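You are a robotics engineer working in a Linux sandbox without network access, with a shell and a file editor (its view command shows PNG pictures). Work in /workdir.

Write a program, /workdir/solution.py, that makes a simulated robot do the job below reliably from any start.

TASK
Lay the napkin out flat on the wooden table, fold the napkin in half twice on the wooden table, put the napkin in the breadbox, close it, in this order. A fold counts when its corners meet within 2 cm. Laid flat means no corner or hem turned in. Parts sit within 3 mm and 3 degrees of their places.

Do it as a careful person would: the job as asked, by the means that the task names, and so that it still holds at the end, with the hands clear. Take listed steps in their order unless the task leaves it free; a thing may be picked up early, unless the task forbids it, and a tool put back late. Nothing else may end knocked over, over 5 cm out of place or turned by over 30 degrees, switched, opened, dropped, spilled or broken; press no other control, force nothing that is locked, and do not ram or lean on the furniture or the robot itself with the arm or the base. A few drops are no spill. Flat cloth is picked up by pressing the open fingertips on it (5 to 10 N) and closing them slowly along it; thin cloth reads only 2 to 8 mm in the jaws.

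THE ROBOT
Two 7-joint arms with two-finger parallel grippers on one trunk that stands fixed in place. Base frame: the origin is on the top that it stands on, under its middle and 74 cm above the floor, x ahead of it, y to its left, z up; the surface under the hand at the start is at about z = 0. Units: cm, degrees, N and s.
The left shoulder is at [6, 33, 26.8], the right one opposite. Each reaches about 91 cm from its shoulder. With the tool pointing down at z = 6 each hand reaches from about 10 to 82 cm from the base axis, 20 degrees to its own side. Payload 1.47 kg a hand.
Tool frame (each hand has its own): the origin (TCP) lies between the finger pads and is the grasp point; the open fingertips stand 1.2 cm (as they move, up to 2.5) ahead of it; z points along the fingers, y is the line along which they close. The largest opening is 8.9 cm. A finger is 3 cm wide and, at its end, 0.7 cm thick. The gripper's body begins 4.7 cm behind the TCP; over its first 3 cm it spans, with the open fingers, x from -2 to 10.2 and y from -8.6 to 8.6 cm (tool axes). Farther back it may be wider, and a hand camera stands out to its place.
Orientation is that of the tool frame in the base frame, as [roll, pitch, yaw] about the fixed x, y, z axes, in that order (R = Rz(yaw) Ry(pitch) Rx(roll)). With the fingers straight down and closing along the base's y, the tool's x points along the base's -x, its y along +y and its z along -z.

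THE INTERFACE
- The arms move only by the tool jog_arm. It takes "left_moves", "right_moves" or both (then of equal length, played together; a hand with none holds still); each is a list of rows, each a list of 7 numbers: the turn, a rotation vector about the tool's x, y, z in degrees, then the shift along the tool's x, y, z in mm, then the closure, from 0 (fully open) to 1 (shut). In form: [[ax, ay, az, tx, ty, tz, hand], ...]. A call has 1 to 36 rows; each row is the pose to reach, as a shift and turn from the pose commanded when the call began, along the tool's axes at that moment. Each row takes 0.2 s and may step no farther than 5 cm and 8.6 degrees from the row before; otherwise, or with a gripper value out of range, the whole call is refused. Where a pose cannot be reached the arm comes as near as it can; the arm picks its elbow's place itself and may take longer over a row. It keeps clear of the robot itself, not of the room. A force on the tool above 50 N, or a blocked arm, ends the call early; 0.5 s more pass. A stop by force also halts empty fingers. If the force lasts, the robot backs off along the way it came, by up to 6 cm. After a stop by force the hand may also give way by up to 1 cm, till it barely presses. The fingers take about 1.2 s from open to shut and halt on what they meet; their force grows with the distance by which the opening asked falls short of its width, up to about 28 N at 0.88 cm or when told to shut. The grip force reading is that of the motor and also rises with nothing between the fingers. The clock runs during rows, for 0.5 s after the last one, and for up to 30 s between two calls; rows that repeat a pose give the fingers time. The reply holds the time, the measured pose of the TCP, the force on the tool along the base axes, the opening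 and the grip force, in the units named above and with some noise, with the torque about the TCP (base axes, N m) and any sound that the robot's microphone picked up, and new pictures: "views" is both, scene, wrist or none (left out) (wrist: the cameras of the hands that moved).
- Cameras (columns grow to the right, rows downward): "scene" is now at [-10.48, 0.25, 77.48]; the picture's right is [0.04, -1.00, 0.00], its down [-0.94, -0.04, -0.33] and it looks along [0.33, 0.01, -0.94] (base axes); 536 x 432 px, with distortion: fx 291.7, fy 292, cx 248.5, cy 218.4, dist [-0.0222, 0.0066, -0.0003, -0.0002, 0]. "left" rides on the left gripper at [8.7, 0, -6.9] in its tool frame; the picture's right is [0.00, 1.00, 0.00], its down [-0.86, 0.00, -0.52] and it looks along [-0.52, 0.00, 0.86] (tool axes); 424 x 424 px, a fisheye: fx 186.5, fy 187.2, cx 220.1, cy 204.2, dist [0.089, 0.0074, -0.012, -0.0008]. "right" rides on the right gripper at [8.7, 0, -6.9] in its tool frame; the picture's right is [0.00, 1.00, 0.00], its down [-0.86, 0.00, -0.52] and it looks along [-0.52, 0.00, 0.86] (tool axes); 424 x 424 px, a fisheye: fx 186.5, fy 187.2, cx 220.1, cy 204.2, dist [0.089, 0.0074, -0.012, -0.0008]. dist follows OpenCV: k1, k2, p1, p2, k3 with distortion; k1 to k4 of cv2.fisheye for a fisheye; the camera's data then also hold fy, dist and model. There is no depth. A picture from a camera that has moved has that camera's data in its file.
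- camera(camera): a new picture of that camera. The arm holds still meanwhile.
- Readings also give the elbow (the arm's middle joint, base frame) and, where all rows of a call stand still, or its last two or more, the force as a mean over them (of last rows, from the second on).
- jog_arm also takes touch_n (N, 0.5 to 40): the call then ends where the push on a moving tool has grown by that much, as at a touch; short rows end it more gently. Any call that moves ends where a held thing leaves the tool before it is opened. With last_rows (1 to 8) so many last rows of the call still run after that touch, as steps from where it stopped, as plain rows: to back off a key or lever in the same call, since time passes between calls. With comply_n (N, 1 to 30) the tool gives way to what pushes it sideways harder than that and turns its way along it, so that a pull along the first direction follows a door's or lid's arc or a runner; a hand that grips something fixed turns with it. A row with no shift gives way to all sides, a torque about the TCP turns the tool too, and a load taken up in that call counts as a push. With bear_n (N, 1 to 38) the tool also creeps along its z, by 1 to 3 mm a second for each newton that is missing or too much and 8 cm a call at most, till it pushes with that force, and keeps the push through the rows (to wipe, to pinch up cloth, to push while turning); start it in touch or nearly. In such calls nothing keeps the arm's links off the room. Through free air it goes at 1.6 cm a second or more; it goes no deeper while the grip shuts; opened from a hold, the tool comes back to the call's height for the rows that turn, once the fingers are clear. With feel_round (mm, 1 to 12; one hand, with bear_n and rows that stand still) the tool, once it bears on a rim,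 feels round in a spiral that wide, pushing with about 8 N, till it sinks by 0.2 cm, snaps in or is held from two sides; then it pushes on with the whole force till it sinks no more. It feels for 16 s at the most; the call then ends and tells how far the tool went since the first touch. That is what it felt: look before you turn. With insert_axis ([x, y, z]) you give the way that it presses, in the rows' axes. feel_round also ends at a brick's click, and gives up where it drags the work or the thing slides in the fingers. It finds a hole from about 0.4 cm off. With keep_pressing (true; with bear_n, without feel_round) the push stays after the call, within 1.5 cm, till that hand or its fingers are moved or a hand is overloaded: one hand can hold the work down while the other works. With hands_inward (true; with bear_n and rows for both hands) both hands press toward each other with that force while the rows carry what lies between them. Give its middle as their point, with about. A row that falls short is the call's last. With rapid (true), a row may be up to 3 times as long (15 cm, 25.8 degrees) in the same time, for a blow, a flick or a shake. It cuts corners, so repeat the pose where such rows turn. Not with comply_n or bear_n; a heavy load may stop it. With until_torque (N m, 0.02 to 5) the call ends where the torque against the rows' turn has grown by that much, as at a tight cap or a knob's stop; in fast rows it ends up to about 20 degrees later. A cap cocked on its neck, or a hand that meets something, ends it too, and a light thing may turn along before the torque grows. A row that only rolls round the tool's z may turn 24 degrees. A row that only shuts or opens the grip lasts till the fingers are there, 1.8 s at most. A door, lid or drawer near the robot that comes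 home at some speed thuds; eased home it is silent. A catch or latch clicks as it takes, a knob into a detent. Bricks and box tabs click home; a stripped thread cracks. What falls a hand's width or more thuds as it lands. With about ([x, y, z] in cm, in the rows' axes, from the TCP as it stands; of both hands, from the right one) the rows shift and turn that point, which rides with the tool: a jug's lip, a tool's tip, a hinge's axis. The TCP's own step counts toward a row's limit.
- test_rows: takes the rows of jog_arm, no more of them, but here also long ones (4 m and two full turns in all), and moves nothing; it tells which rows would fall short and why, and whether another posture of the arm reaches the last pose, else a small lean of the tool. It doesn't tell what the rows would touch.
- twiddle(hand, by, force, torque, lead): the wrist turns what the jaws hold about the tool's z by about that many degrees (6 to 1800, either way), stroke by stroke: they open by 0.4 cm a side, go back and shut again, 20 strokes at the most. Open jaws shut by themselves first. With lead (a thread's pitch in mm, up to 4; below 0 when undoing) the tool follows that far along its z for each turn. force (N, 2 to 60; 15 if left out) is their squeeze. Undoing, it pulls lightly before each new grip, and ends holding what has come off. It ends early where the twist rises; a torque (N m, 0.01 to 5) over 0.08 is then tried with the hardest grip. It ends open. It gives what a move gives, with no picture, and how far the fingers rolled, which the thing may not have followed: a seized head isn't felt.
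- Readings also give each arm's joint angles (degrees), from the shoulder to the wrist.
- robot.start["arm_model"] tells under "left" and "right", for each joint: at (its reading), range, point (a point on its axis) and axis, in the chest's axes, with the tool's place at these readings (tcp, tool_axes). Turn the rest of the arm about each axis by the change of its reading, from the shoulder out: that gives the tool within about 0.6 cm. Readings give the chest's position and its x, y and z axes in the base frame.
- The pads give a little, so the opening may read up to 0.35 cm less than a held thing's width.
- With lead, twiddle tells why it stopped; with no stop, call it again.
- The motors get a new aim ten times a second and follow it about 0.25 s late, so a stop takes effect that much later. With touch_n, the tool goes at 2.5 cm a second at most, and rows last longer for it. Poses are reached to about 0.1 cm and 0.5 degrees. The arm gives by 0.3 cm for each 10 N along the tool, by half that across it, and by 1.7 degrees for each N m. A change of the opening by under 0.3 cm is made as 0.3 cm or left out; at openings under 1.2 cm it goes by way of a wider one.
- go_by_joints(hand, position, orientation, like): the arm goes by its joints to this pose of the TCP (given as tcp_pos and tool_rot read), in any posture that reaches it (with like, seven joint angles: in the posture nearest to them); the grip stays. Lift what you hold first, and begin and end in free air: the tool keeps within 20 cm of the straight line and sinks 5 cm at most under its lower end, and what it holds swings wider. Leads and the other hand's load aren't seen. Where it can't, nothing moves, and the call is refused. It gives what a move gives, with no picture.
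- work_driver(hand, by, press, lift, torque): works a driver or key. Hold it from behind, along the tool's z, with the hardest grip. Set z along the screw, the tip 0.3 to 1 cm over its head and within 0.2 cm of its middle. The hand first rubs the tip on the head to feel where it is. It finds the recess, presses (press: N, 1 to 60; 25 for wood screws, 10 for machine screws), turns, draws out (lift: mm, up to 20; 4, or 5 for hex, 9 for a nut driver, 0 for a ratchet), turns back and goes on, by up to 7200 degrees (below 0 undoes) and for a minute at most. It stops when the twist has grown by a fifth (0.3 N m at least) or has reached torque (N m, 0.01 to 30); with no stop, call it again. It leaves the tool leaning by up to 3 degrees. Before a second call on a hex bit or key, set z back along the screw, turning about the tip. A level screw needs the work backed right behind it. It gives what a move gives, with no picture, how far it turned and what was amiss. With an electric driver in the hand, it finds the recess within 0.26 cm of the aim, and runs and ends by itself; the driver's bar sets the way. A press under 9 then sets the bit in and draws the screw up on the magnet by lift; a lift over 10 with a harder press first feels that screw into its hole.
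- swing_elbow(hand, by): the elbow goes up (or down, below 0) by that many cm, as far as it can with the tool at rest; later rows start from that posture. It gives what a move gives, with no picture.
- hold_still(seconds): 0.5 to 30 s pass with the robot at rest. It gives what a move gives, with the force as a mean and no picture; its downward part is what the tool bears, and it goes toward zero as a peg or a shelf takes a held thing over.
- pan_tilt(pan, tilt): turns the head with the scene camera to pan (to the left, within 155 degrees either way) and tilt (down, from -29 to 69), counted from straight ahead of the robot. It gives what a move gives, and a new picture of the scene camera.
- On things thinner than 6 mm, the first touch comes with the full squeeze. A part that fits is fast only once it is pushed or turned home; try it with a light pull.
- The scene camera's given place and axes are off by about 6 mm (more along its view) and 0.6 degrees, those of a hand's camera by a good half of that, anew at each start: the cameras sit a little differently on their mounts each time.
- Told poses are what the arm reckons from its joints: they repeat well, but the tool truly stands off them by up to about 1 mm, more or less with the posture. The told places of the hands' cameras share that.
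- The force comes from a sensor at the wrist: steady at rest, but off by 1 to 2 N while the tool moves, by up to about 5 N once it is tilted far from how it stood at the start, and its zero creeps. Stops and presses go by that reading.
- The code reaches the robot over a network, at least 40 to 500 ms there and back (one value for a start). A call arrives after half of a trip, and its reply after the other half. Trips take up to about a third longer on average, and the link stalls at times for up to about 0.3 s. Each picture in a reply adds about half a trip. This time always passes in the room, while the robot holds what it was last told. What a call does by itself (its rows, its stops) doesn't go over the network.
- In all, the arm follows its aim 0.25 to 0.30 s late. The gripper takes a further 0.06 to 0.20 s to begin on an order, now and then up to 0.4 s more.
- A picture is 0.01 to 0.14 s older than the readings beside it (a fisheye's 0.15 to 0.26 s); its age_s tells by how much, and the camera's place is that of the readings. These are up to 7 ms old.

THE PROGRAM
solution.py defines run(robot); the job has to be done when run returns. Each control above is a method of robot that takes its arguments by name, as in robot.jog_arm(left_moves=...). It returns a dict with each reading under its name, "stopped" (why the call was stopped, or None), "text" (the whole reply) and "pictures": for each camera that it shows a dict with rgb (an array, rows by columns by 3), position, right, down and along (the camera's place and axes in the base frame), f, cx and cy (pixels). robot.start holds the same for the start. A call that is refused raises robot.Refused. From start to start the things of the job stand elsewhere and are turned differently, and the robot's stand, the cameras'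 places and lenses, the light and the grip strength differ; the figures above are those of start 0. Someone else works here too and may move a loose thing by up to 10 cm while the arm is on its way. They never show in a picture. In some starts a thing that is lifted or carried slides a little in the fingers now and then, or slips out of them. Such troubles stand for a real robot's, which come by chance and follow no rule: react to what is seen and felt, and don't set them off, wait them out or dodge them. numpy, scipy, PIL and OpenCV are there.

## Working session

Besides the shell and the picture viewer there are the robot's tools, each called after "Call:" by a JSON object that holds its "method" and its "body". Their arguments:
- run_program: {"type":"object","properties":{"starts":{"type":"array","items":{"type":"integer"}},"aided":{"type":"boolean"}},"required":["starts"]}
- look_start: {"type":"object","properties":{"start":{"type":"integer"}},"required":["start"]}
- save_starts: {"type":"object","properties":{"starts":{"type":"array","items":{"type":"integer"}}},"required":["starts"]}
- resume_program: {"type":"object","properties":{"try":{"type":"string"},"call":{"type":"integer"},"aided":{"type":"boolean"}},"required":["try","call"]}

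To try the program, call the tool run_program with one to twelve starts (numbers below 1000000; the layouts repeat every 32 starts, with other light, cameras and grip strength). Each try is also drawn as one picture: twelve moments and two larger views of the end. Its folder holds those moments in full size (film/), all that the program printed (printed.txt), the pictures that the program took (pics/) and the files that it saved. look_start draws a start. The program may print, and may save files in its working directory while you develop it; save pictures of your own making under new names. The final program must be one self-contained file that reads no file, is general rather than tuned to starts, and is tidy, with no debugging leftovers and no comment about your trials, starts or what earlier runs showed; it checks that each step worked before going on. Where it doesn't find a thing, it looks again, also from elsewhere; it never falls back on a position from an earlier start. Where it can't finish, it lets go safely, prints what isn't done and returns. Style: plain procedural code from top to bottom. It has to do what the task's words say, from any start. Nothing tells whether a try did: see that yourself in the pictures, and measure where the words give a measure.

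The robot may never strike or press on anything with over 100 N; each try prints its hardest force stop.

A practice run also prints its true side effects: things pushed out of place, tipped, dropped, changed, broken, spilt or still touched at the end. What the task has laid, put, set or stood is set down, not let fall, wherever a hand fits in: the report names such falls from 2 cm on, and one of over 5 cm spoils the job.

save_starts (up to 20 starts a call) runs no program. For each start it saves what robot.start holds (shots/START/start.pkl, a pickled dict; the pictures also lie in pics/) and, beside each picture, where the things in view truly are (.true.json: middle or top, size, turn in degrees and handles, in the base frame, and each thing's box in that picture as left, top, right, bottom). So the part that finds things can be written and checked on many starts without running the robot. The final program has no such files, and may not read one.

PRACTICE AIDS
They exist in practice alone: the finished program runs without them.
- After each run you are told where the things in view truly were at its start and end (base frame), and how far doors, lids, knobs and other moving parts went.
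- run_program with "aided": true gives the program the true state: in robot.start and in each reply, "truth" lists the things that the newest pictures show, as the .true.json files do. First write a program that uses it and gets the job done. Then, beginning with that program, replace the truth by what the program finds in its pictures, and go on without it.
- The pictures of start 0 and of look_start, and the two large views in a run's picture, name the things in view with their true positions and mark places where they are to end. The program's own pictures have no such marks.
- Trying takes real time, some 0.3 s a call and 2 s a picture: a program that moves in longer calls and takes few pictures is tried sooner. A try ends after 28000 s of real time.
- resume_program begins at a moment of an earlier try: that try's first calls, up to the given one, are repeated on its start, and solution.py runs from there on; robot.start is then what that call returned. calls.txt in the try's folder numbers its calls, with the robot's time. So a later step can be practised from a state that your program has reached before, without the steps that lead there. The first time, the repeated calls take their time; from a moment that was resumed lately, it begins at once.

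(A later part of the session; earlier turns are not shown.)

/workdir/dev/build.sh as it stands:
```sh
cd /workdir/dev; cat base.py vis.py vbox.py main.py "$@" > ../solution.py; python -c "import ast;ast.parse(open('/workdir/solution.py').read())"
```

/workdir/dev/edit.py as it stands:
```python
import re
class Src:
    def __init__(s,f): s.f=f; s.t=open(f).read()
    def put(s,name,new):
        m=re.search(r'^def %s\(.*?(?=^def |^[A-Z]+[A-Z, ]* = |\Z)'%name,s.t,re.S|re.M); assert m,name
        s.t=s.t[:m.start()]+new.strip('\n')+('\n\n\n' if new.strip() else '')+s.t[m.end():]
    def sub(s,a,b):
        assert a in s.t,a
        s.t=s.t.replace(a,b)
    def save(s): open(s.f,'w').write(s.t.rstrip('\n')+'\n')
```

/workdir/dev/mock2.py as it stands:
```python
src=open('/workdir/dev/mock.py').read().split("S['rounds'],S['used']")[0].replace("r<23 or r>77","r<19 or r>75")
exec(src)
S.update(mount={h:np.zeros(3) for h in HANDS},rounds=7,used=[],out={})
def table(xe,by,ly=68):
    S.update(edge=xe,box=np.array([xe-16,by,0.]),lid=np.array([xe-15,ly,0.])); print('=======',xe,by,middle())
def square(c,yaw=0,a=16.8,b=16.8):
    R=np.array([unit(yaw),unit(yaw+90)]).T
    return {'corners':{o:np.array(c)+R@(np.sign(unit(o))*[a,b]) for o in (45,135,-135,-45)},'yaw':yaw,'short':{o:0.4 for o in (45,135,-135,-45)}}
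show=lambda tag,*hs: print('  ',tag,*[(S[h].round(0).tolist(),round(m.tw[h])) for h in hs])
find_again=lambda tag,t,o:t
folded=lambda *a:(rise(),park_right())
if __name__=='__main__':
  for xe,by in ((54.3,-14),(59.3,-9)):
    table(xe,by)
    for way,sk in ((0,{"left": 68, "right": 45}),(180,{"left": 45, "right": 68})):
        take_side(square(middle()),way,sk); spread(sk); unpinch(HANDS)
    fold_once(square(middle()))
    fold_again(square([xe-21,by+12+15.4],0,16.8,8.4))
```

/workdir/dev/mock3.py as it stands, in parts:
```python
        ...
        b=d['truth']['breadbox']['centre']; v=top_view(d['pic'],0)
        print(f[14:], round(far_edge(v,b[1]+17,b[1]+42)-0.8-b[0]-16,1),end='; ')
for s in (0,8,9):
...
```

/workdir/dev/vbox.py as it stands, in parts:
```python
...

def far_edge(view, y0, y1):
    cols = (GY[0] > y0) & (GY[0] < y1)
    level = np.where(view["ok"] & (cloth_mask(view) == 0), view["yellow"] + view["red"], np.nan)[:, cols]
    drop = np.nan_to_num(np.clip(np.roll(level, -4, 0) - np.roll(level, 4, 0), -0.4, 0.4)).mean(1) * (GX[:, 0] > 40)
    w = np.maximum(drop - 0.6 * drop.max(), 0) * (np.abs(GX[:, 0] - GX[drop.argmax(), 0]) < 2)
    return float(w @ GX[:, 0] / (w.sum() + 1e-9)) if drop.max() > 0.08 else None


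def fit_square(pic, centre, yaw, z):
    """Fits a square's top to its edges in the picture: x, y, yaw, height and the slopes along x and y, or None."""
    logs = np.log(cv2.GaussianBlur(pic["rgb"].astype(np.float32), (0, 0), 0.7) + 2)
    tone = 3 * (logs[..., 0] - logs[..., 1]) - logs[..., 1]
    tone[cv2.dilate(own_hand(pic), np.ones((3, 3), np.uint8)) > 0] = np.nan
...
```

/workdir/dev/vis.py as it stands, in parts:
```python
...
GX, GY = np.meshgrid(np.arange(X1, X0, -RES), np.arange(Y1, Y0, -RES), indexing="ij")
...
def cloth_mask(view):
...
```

View /tmp/a.png

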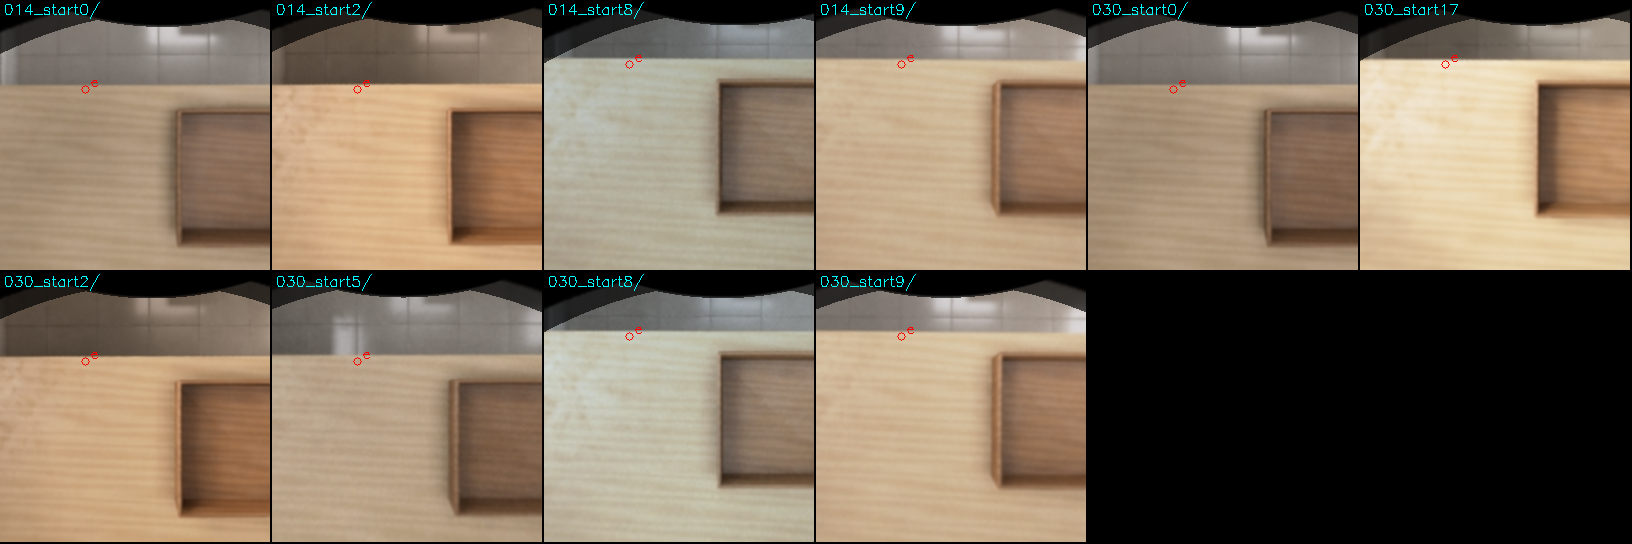

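```bash
cd /workdir/dev; python3 - <<'EOF'
from edit import Src
s=Src('vbox.py')
s.put('far_edge','''
def far_edge(view, y0, y1):
    """Where the table ends between these two y, or None."""
    cols = (GY[0] > y0) & (GY[0] < y1)
    bare = view["ok"] & (cloth_mask(view) == 0)
    step = 0
    for level in (view["light"], 2 * view["yellow"]):
        level = np.where(bare, level, np.nan)[:, cols]
        step = step + np.nan_to_num(np.minimum(np.abs(np.roll(level, -4, 0) - np.roll(level, 4, 0)), 0.6)).mean(1) * (GX[:, 0] > 40)
    w = np.maximum(step - 0.6 * step.max(), 0) * (np.abs(GX[:, 0] - GX[step.argmax(), 0]) < 2)
    return float(w @ GX[:, 0] / w.sum()) if step.max() > 0.15 else None
''')
s.save()
EOF
sh build.sh; python3 mock3.py 2>&1 | cut -c1-700 | uniq
```

```text
014_start0/k010_zone.pkl -0.0; 014_start2/k010_zone.pkl 0.2; 014_start8/k010_zone.pkl 0.4; 014_start9/k010_zone.pkl 0.2; 030_start0/k007_zone.pkl 0.1; 030_start17/k007_zone.pkl 0.2; 030_start2/k007_zone.pkl 0.2; 030_start5/k007_zone.pkl 0.4; 030_start8/k007_zone.pkl 0.3; 030_start9/k007_zone.pkl 0.1; ======= 54.3 -14.0 [36.5 33. ]
(array([ 0.44526903, 64.71215501]), 166.02645200660206, False)
   pinch ([6.0, 63.0, 3.0, 76.0, 0.0, -0.0], -14)
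   end ([19.0, 4.0, 4.0, -40.0, -0.0, -0.0], 26)
(array([46.35186615, 39.83958634]), 86.18669928822499, False)
   pinch ([46.0, 28.0, 3.0, -48.0, -0.0, -0.0], -41)
  (36 rows)
   pinch ([46.0, 28.0, 3.0, -48.0, -0.0, -0.0], -41)
   pinch ([37.0, 15.0, 3.0, 7.0, -0.0, 0.0], -50)
  !!radius left 18.2 [19.8 44.8 36. ]
   hang ([20.0, 45.0, 36.0, -45.0, 0.0, 0.0], -85) ([21.0, 21.0, 36.0, 25.0, -0.0, 0.0], -49)
  !!radius left 18.2 [19.8 44.8 34.5]
   down ([50.0, 45.0, 3.0, -45.0, 0.0, 0.0], -60) ([51.0, 21.0, 3.0, 25.0, -3.0, -4.0], -25)
   pressed ([50.0, 45.0, 3.0, -45.0, 0.0, 0.0], -60) ([51.0, 21.0, 3.0, 25.0, -3.0, -4.0], -25)
   unpinched ([51.0, 47.0, 3.0, -45.0, 0.0, 0.0], -62) ([52.0, 19.0, 3.0, 25.0, -3.0, -4.0], -23)
   pinch ([46.0, 28.0, 3.0, -48.0, 0.0, 0.0], -41)
   pinch ([27.0, 24.0, 3.0, 97.0, -0.0, -0.0], 27)
   hang ([58.0, 45.0, 36.0, 45.0, 0.0, 0.0], 32) ([57.0, 21.0, 36.0, 155.0, -21.0, -23.0], 106)
   down ([23.0, 45.0, 3.0, 45.0, 4.0, 3.0], 10) ([22.0, 21.0, 3.0, 155.0, -0.0, -0.0], 81)
   pressed ([23.0, 45.0, 3.0, 45.0, 4.0, 3.0], 10) ([22.0, 21.0, 3.0, 155.0, -0.0, -0.0], 81)
   unpinched ([22.0, 47.0, 3.0, 45.0, 4.0, 3.0], 4) ([21.0, 19.0, 3.0, 155.0, -0.0, -0.0], 81)
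======= 59.3 -9.0 [41.5 25. ]
(array([28.47785686, 56.26933145]), -17.11544409109715, False)
   pinch ([23.0, 58.0, 3.0, 73.0, 0.0, 0.0], 17)
   end ([24.0, 9.0, 4.0, -40.0, -0.0, -0.0], 13)
(array([36.67833468, 13.56832062]), -82.07236497667192, np.True_)
   pinch ([51.0, 33.0, 3.0, -48.0, -0.0, -0.0], -48)
   side? [36.6 14.1] far 32.0 runs 25 5 bend 92 score 1.8 True
   side? [36.6 14.1] far 32.0 runs 5 25 bend 92 score -0.12 True
   pinch ([38.0, 18.0, 3.0, -10.0, 0.0, 0.0], -69)
  !!radius left 16.4 [21.8 37.3 36. ]
   hang ([22.0, 37.0, 36.0, -45.0, -0.0, -0.0], -60) ([23.0, 13.0, 36.0, 25.0, -0.0, 0.0], -44)
  !!radius left 16.4 [21.8 37.3 34.5]
  !!radius left 17.7 [23.2 37.3 33.5]
  !!radius left 19.0 [24.5 37.3 32.5]
   down ([55.0, 37.0, 3.0, -45.0, -0.0, -0.0], -50) ([56.0, 13.0, 3.0, 25.0, -0.0, 0.0], -17)
   pressed ([55.0, 37.0, 3.0, -45.0, -0.0, -0.0], -50) ([56.0, 13.0, 3.0, 25.0, -0.0, 0.0], -17)
   unpinched ([56.0, 39.0, 3.0, -45.0, -0.0, -0.0], -52) ([57.0, 10.0, 3.0, 25.0, -0.0, 0.0], -15)
   pinch ([51.0, 33.0, 3.0, -48.0, -0.0, -0.0], -48)
   pinch ([42.0, 18.0, 3.0, 7.0, 0.0, -0.0], -48)
  !!radius left 18.5 [23.8 37.9 35.8]
  !!radius left 16.3 [21.8 36.8 36. ]
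   hang ([22.0, 37.0, 36.0, -45.0, 0.0, 0.0], -58) ([23.0, 13.0, 36.0, 25.0, -0.0, 0.0], -45)
  !!radius left 16.3 [21.8 36.8 34.5]
  !!radius left 17.6 [23.2 36.8 33.5]
  !!radius left 18.9 [24.5 36.8 32.5]
   down ([55.0, 37.0, 3.0, -45.0, 0.0, 0.0], -50) ([56.0, 13.0, 3.0, 25.0, -0.0, 0.0], -17)
   pressed ([55.0, 37.0, 3.0, -45.0, 0.0, 0.0], -50) ([56.0, 13.0, 3.0, 25.0, -0.0, 0.0], -17)
   unpinched ([56.0, 39.0, 3.0, -45.0, 0.0, 0.0], -51) ([57.0, 11.0, 3.0, 25.0, -0.0, 0.0], -16)
   pinch ([51.0, 33.0, 3.0, -48.0, 0.0, 0.0], -48)
   pinch ([32.0, 27.0, 3.0, 97.0, -0.0, 0.0], 30)
   hang ([63.0, 37.0, 36.0, 45.0, 0.0, 0.0], 41) ([62.0, 13.0, 36.0, 155.0, -22.0, -18.0], 113)
   down ([28.0, 37.0, 3.0, 45.0, 1.0, 0.0], 35) ([27.0, 13.0, 3.0, 155.0, -0.0, -0.0], 89)
   pressed ([28.0, 37.0, 3.0, 45.0, 1.0, 0.0], 35) ([27.0, 13.0, 3.0, 155.0, -0.0, -0.0], 89)
   unpinched ([27.0, 39.0, 3.0, 45.0, 1.0, 0.0], 30) ([26.0, 11.0, 3.0, 155.0, -0.0, -0.0], 89)
======= 59.3 -19.0 [41.5 25. ]
(array([ 2.06135707, 62.3915151 ]), 150.03886640090013, False)
   pinch ([7.0, 60.0, 3.0, 60.0, 0.0, 0.0], -28)
   end ([24.0, -2.0, 4.0, -40.0, -0.0, 0.0], 22)
(array([52.14095881, 35.68509388]), 75.97445289616678, False)
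   pinch ([51.0, 23.0, 3.0, -48.0, 0.0, -0.0], -35)
   side? [51.8 15.5] far 23.5 runs 19 0 bend 36 score 0.57 True
  (36 rows)
   side? [51.8 15.5] far 23.5 runs 19 0 bend 36 score 0.57 True
   pinch ([51.0, 23.0, 3.0, -48.0, -0.0, 0.0], -35)
   pinch ([42.0, 15.0, 3.0, 7.0, 0.0, -0.0], -46)
  !!radius left 16.3 [21.8 36.8 36. ]
   hang ([22.0, 37.0, 36.0, -45.0, -0.0, 0.0], -58) ([23.0, 13.0, 36.0, 25.0, -0.0, 0.0], -45)
  !!radius left 16.3 [21.8 36.8 34.5]
  !!radius left 17.6 [23.2 36.8 33.5]
  !!radius left 18.9 [24.5 36.8 32.5]
   down ([55.0, 37.0, 3.0, -45.0, -0.0, 0.0], -50) ([56.0, 13.0, 3.0, 25.0, -0.0, 0.0], -17)
   pressed ([55.0, 37.0, 3.0, -45.0, -0.0, 0.0], -50) ([56.0, 13.0, 3.0, 25.0, -0.0, 0.0], -17)
   unpinched ([56.0, 39.0, 3.0, -45.0, -0.0, 0.0], -51) ([57.0, 11.0, 3.0, 25.0, -0.0, 0.0], -16)
   pinch ([51.0, 23.0, 3.0, -48.0, -0.0, 0.0], -35)
   pinch ([32.0, 24.0, 3.0, 97.0, -0.0, 0.0], 31)
   hang ([63.0, 37.0, 36.0, 45.0, -0.0, 0.0], 41) ([62.0, 13.0, 36.0, 155.0, -22.0, -18.0], 113)
   down ([28.0, 37.0, 3.0, 45.0, 1.0, 0.0], 35) ([27.0, 13.0, 3.0, 155.0, -0.0, -0.0], 89)
   pressed ([28.0, 37.0, 3.0, 45.0, 1.0, 0.0], 35) ([27.0, 13.0, 3.0, 155.0, -0.0, -0.0], 89)
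   unpinched ([27.0, 39.0, 3.0, 45.0, 1.0, 0.0], 30) ([26.0, 11.0, 3.0, 155.0, -0.0, -0.0], 89)
======= 54.3 -14.0 [36.5 33. ]
   hem? [50.6 50.6] [19.5 50.9] 31.1 0.89 1.07
   hem? [19.5 50.9] [18.1 17.4] 33.5 1.0 1.24
   hem? [18.1 17.4] [51.9 17.3] 33.9 1.0 1.22
   hem? [51.9 17.3] [50.6 50.6] 33.3 1.0 1.18
({'right': (array([17.7965153 , 17.14613366]), 240.20097215299097), 'left': (array([19.31755136, 51.35944689]), 114.28939664327746)}, -1)
   pinch ([20.0, 21.0, 3.0, -30.0, 0.0, 0.0], -105) ([21.0, 47.0, 3.0, 24.0, 4.0, 2.0], -18)
   hang ([57.0, 46.0, 36.0, 28.0, 0.0, 0.0], 14) ([57.0, 20.0, 36.0, -28.0, -22.0, -22.0], -76)
   down ([22.0, 46.0, 3.0, 28.0, 5.0, 4.0], -11) ([22.0, 20.0, 3.0, -28.0, -0.0, -0.0], -101)
   pressed ([22.0, 46.0, 3.0, 28.0, 5.0, 4.0], -11) ([22.0, 20.0, 3.0, -28.0, -0.0, -0.0], -101)
   unpinched ([21.0, 48.0, 3.0, 28.0, 5.0, 4.0], -17) ([21.0, 18.0, 3.0, -28.0, -0.0, -0.0], -102)
======= 59.3 -9.0 [41.5 25. ]
   hem? [54.9 45.2] [24.3 46.6] 30.7 1.0 0.86
   hem? [54.9 45.2] [21.2 43.8] 33.8 0.93 1.01
   hem? [24.3 46.6] [21.9 12.9] 33.8 0.89 0.97
   hem? [21.2 43.8] [21.9 12.9] 30.9 1.0 0.87
   hem? [21.9 12.9] [55.2 15.6] 33.4 1.0 1.25
   hem? [55.2 15.6] [54.9 45.2] 29.6 0.98 1.07
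({'right': (array([21.66922703, 12.72167207]), 211.69252892437595), 'left': (array([55.52700025, 15.20395621]), -21.647898923631146)}, 1)
   pinch ([26.0, 15.0, 3.0, -58.0, -0.0, -0.0], -126) ([51.0, 17.0, 3.0, -112.0, 0.0, 0.0], -92)
  !!radius left 17.6 [23.  37.6 36. ]
   hang ([23.0, 38.0, 36.0, -28.0, 0.0, 0.0], -43) ([23.0, 12.0, 36.0, 28.0, -0.0, -0.0], -41)
  !!radius left 17.6 [23.  37.6 34.5]
  !!radius left 18.9 [24.3 37.6 33.5]
   down ([56.0, 38.0, 3.0, -28.0, 0.0, 0.0], -33) ([56.0, 12.0, 3.0, 28.0, -0.0, -0.0], -14)
   pressed ([56.0, 38.0, 3.0, -28.0, 0.0, 0.0], -33) ([56.0, 12.0, 3.0, 28.0, -0.0, -0.0], -14)
   unpinched ([57.0, 40.0, 3.0, -28.0, 0.0, 0.0], -36) ([57.0, 10.0, 3.0, 28.0, -0.0, -0.0], -12)
======= 59.3 -19.0 [41.5 25. ]
   hem? [16.9 13.4] [45.9  1. ] 31.5 0.89 0.9
   hem? [18.1  9.3] [45.9  1. ] 29.0 1.0 0.81
   hem? [45.9  1. ] [52.8 33.8] 33.5 1.0 1.24
   hem? [52.8 33.8] [19.  30.7] 33.9 0.79 0.9
({'right': (array([45.89923316,  0.6685305 ]), 285.89815965857315), 'left': (array([52.80206327, 34.0665989 ]), 52.03400000036402)}, 1)
   pinch ([45.0, 5.0, 3.0, 16.0, -0.0, -0.0], -29) ([50.0, 30.0, 3.0, -38.0, 0.0, 0.0], -35)
  !!radius left 17.6 [23.  37.6 36. ]
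   hang ([23.0, 38.0, 36.0, -28.0, 0.0, 0.0], -43) ([23.0, 12.0, 36.0, 28.0, -0.0, -0.0], -41)
  !!radius left 17.6 [23.  37.6 34.5]
  !!radius left 18.9 [24.3 37.6 33.5]
   down ([56.0, 38.0, 3.0, -28.0, -0.0, -0.0], -34) ([56.0, 12.0, 3.0, 28.0, -0.0, -0.0], -14)
   pressed ([56.0, 38.0, 3.0, -28.0, -0.0, -0.0], -34) ([56.0, 12.0, 3.0, 28.0, -0.0, -0.0], -14)
   unpinched ([57.0, 40.0, 3.0, -28.0, -0.0, -0.0], -36) ([57.0, 10.0, 3.0, 28.0, -0.0, -0.0], -12)
   pinch ([56.0, 38.0, 3.0, -28.0, -0.0, -0.0], -33) ([56.0, 12.0, 3.0, 28.0, -0.0, -0.0], -14)
   hang ([51.0, -5.0, 36.0, -118.0, -2.0, 1.0], -78) ([26.0, -5.0, 36.0, -62.0, -0.0, -0.0], -116)
   back ([51.0, 20.0, 14.0, -118.0, -0.0, 0.0], -103) ([26.0, 21.0, 15.0, -62.0, -0.0, -0.0], -131)
   down ([51.0, 1.0, 4.0, -118.0, -0.0, 0.0], -83) ([26.0, 1.0, 4.0, -62.0, -0.0, -0.0], -121)
   pressed ([51.0, 1.0, 4.0, -118.0, -0.0, 0.0], -83) ([26.0, 1.0, 4.0, -62.0, -0.0, -0.0], -121)
   unpinched ([53.0, 0.0, 4.0, -118.0, -0.0, 0.0], -83) ([24.0, 0.0, 4.0, -62.0, -0.0, -0.0], -123)
```

```bash
cd /workdir/dev && wc -l base.py vis.py vbox.py main.py && cat base.py
```

```text
  200 base.py
  163 vis.py
  139 vbox.py
  714 main.py
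 1216 total
import time
import numpy as np
import cv2
from scipy.spatial.transform import Rotation as Rot

S = {}
np.set_printoptions(suppress=True, linewidth=200)


def log(*a):
    with open("log.txt", "a") as f:
        print(*a, file=f)

HANDS = ("left", "right")
BASE = {"left": np.array([6.0, 33.0]), "right": np.array([6.0, -33.0])}


def unit(deg):
    return np.array([np.cos(np.radians(deg)), np.sin(np.radians(deg))])


def angle(v):
    return float(np.degrees(np.arctan2(v[1], v[0])))


def wrap(a, period=360.0):
    return (a + period / 2) % period - period / 2


def rotation(pose):
    """pose = [x, y, z, cam, tx, ty]: cam is the bearing of the hand's camera from the fingers, (tx, ty) the lean of the hand's top in degrees."""
    lean = Rot.from_rotvec([-pose[5], pose[4], 0.0], degrees=True)
    return (lean * Rot.from_euler("z", pose[3], degrees=True)).as_matrix() @ np.diag([1.0, -1.0, -1.0])


def P(xy, z, cam, lean=(0.0, 0.0)):
    return np.array([xy[0], xy[1], z, cam, lean[0], lean[1]], float)


def twist(h, xy, cam):
    return wrap(cam - angle(np.asarray(xy[:2]) - BASE[h]))


def note(r):
    S["n"] = S.get("n", -1) + 1
    if "time_s" in r:
        S["last"] = r
    for h in HANDS:
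        if h + "_tcp_pos" in r:
            p = np.array(r[h + "_tcp_pos"], float)
            R = Rot.from_euler("xyz", r[h + "_tool_rot"], degrees=True).as_matrix()
            up = -R[:, 2]
            lean = up[:2] / (np.linalg.norm(up[:2]) + 1e-9) * np.degrees(np.arccos(np.clip(up[2], -1, 1)))
            cam = angle(Rot.from_rotvec([lean[1], -lean[0], 0.0], degrees=True).apply(R[:, 0]))
            tw = twist(h, p, cam)
            roll = r[h + "_joint angles"][6] * (1 if h == "left" else -1)
            S[h] = P(p, p[2], angle(p[:2] - BASE[h]) + roll + wrap(tw - roll), lean)
    if "truth" in r:
        tr = r["truth"]
        for t in (tr["things"] if isinstance(tr, dict) else tr):
            S.setdefault("truth", {})[t["name"]] = t
    return r


def begin(robot):
    S["robot"] = robot
    note(robot.start)
    S["grip"] = {h: float(np.clip(1 - robot.start[h + "_grip_width"] / 8.9, 0, 1)) if robot.start[h + "_grip_force"] < 10 else 1.0 for h in HANDS}


def rows_for(h, poses, grips):
    p0, R0 = S[h][:3], rotation(S[h])
    return [[*map(float, Rot.from_matrix(R0.T @ rotation(q)).as_rotvec(degrees=True)), *map(float, R0.T @ (q[:3] - p0) * 10), float(g)] for q, g in zip(poses, grips)]


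def play(paths, grips=None, views="none", **kw):
    n = len(next(iter(paths.values())))
    grips = grips or {}
    for i in range(0, n, 36):
        args = {}
        for h, poses in paths.items():
            g = np.broadcast_to(grips.get(h, S["grip"][h]), n)[i:i + 36]
            args[h + "_moves"] = rows_for(h, poses[i:i + 36], g)
            S["grip"][h] = float(g[-1])
        r = note(S["robot"].jog_arm(**args, views=views if i + 36 >= n else "none", **kw))
        if r["stopped"]:
            if "touch_n" not in kw:
                log("   STOPPED:", r["stopped"], *((h, S[h].round(0), r[h + "_elbow"], r[h + "_joint angles"]) for h in paths))
            break
    for h in paths:
        e = np.linalg.norm(S[h][:3] - paths[h][-1][:3])
        if e > 0.6 and not r["stopped"] and "bear_n" not in kw:
            log("   SHORT", h, e, paths[h][-1].round(1), S[h].round(1), [l for l in r["text"].split("\n") if not l.startswith(("left_", "right_", "chest", "head", "time"))])
    return r


def between(h, a, b, t, curved):
    q = a + (b - a) * t
    if curved:
        u, v = a[:2] - BASE[h], b[:2] - BASE[h]
        q[:2] = BASE[h] + unit(angle(u) * (1 - t) + angle(v) * t) * (np.linalg.norm(u) * (1 - t) + np.linalg.norm(v) * t)
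    return q


def route(goals, step=4.0, turn=7.5, curved=False):
    goals = {h: (g if isinstance(g, list) else [g]) for h, g in goals.items()}
    cur = {h: S[h] for h in goals}
    paths = {h: [] for h in goals}
    for k in range(max(len(g) for g in goals.values())):
        nxt = {h: g[min(k, len(g) - 1)].copy() for h, g in goals.items()}
        n = 1
        for h, q in nxt.items():
            q[3] = angle(q[:2] - BASE[h]) + twist(h, q, q[3])
            d = 10 * np.diff([between(h, cur[h], q, t, curved) for t in np.linspace(0, 1, 11)], axis=0)
            n = max(n, int(np.ceil(max(np.linalg.norm(d[:, :3], axis=1).max() / step, np.linalg.norm(d[0, 3:]) / turn))))
        for h in goals:
            paths[h] += [between(h, cur[h], nxt[h], t, curved) for t in np.arange(1, n + 1) / n]
        cur = nxt
    return paths


def move(goals, step=4.0, turn=7.5, curved=False, **kw):
    return play(route(goals, step, turn, curved), **kw)


def shifted(h, dx=0.0, dy=0.0, dz=0.0):
    return S[h] + [dx, dy, dz, 0, 0, 0]


def closure(width):
    return float(np.clip(1 - width / 8.9, 0, 1))


def show(tag, *hands):
    r = S["last"]
    log(f"[{tag}] call={S['n']} t={r.get('time_s')} real={time.time() - S.setdefault('t0', time.time()):.0f}")
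    for h in hands:
        log("    ", h, S[h].round(1), *(f"{k}={r.get(h + '_' + k)}" for k in ("force", "grip_width", "joint angles")))


def nap():
    t = S.get("truth", {}).get("napkin")
    if t:
        k = np.array(t["own_corners"])
        d = np.linalg.norm(k[:, None] - k, axis=2)[np.triu_indices(4, 1)]
        log("     napkin", t["own_corners"], t["lies_open"], t["top_z"], "apart", np.sort(d).round(1))
    return t


def lid_truth():
    for name in ("breadbox", "breadbox lid"):
        t = S.get("truth", {}).get(name)
        if t:
            log("     true", name, t.get("centre"), t.get("yaw"), t.get("tilt"), t.get("foot_top_z"))


def snap(cam, tag="pic"):
    pic = note(S["robot"].camera(camera=cam))["pictures"][cam]
    keep(pic, tag)
    return pic


def keep(pic, tag):
    import pickle
    pickle.dump({"pic": pic, "truth": S.get("truth"), "hands": {h: S[h] for h in HANDS}, "S": {k: S[k] for k in ("mount", "box", "lid", "edge") if k in S}}, open(f"k{S['n']:03d}_{tag}.pkl", "wb"))


def air(h, xy, z, cam):
    """A pose that leans toward the arm's base as far as its reach needs."""
    out = np.asarray(xy[:2], float) - BASE[h]
    r = np.linalg.norm(out)
    for t in range(0, 85):
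        c, s = unit(t)
        if np.hypot(r - 24.7 * s - 7.6 * c, z + 24.7 * c - 7.6 * s - 26.8) < 61:
            break
    return P(xy, z, cam, -out / r * t)


def posture(h, pose):
    """Joint angles near the pose with the elbow straight up."""
    out = pose[:2] - BASE[h]
    r = np.linalg.norm(out)
    t = -pose[4:] @ out / r
    c, s = unit(t)
    wr, wz = r - 24.7 * s - 7.6 * c, pose[2] + 24.7 * c - 7.6 * s - 26.8
    d = np.clip(np.hypot(wr, wz), 14, 64.5)
    j4 = 202.9 - np.degrees(np.arccos((29.8**2 + 35.1**2 - d * d) / (2 * 29.8 * 35.1)))
    j2 = np.degrees(np.arctan2(wr, wz) - np.arccos((29.8**2 + d * d - 35.1**2) / (2 * 29.8 * d))) - 10.2
    side = -1 if h == "left" else 1
    return [float(a) for a in (side * angle(out), j2, 0, j4, 0, 180 - j4 - j2 + t, -side * twist(h, pose, pose[3]))]


def swing(h, pose):
    try:
        r = note(S["robot"].go_by_joints(hand=h, position=[float(a) for a in pose[:3]], orientation=[float(a) for a in Rot.from_matrix(rotation(pose)).as_euler("xyz", degrees=True)], like=posture(h, pose)))
        if r["stopped"]:
            log("   swing stopped", r["stopped"])
    except S["robot"].Refused as e:
        log("   swing refused", h, pose.round(1), e)
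        move({h: pose})
```

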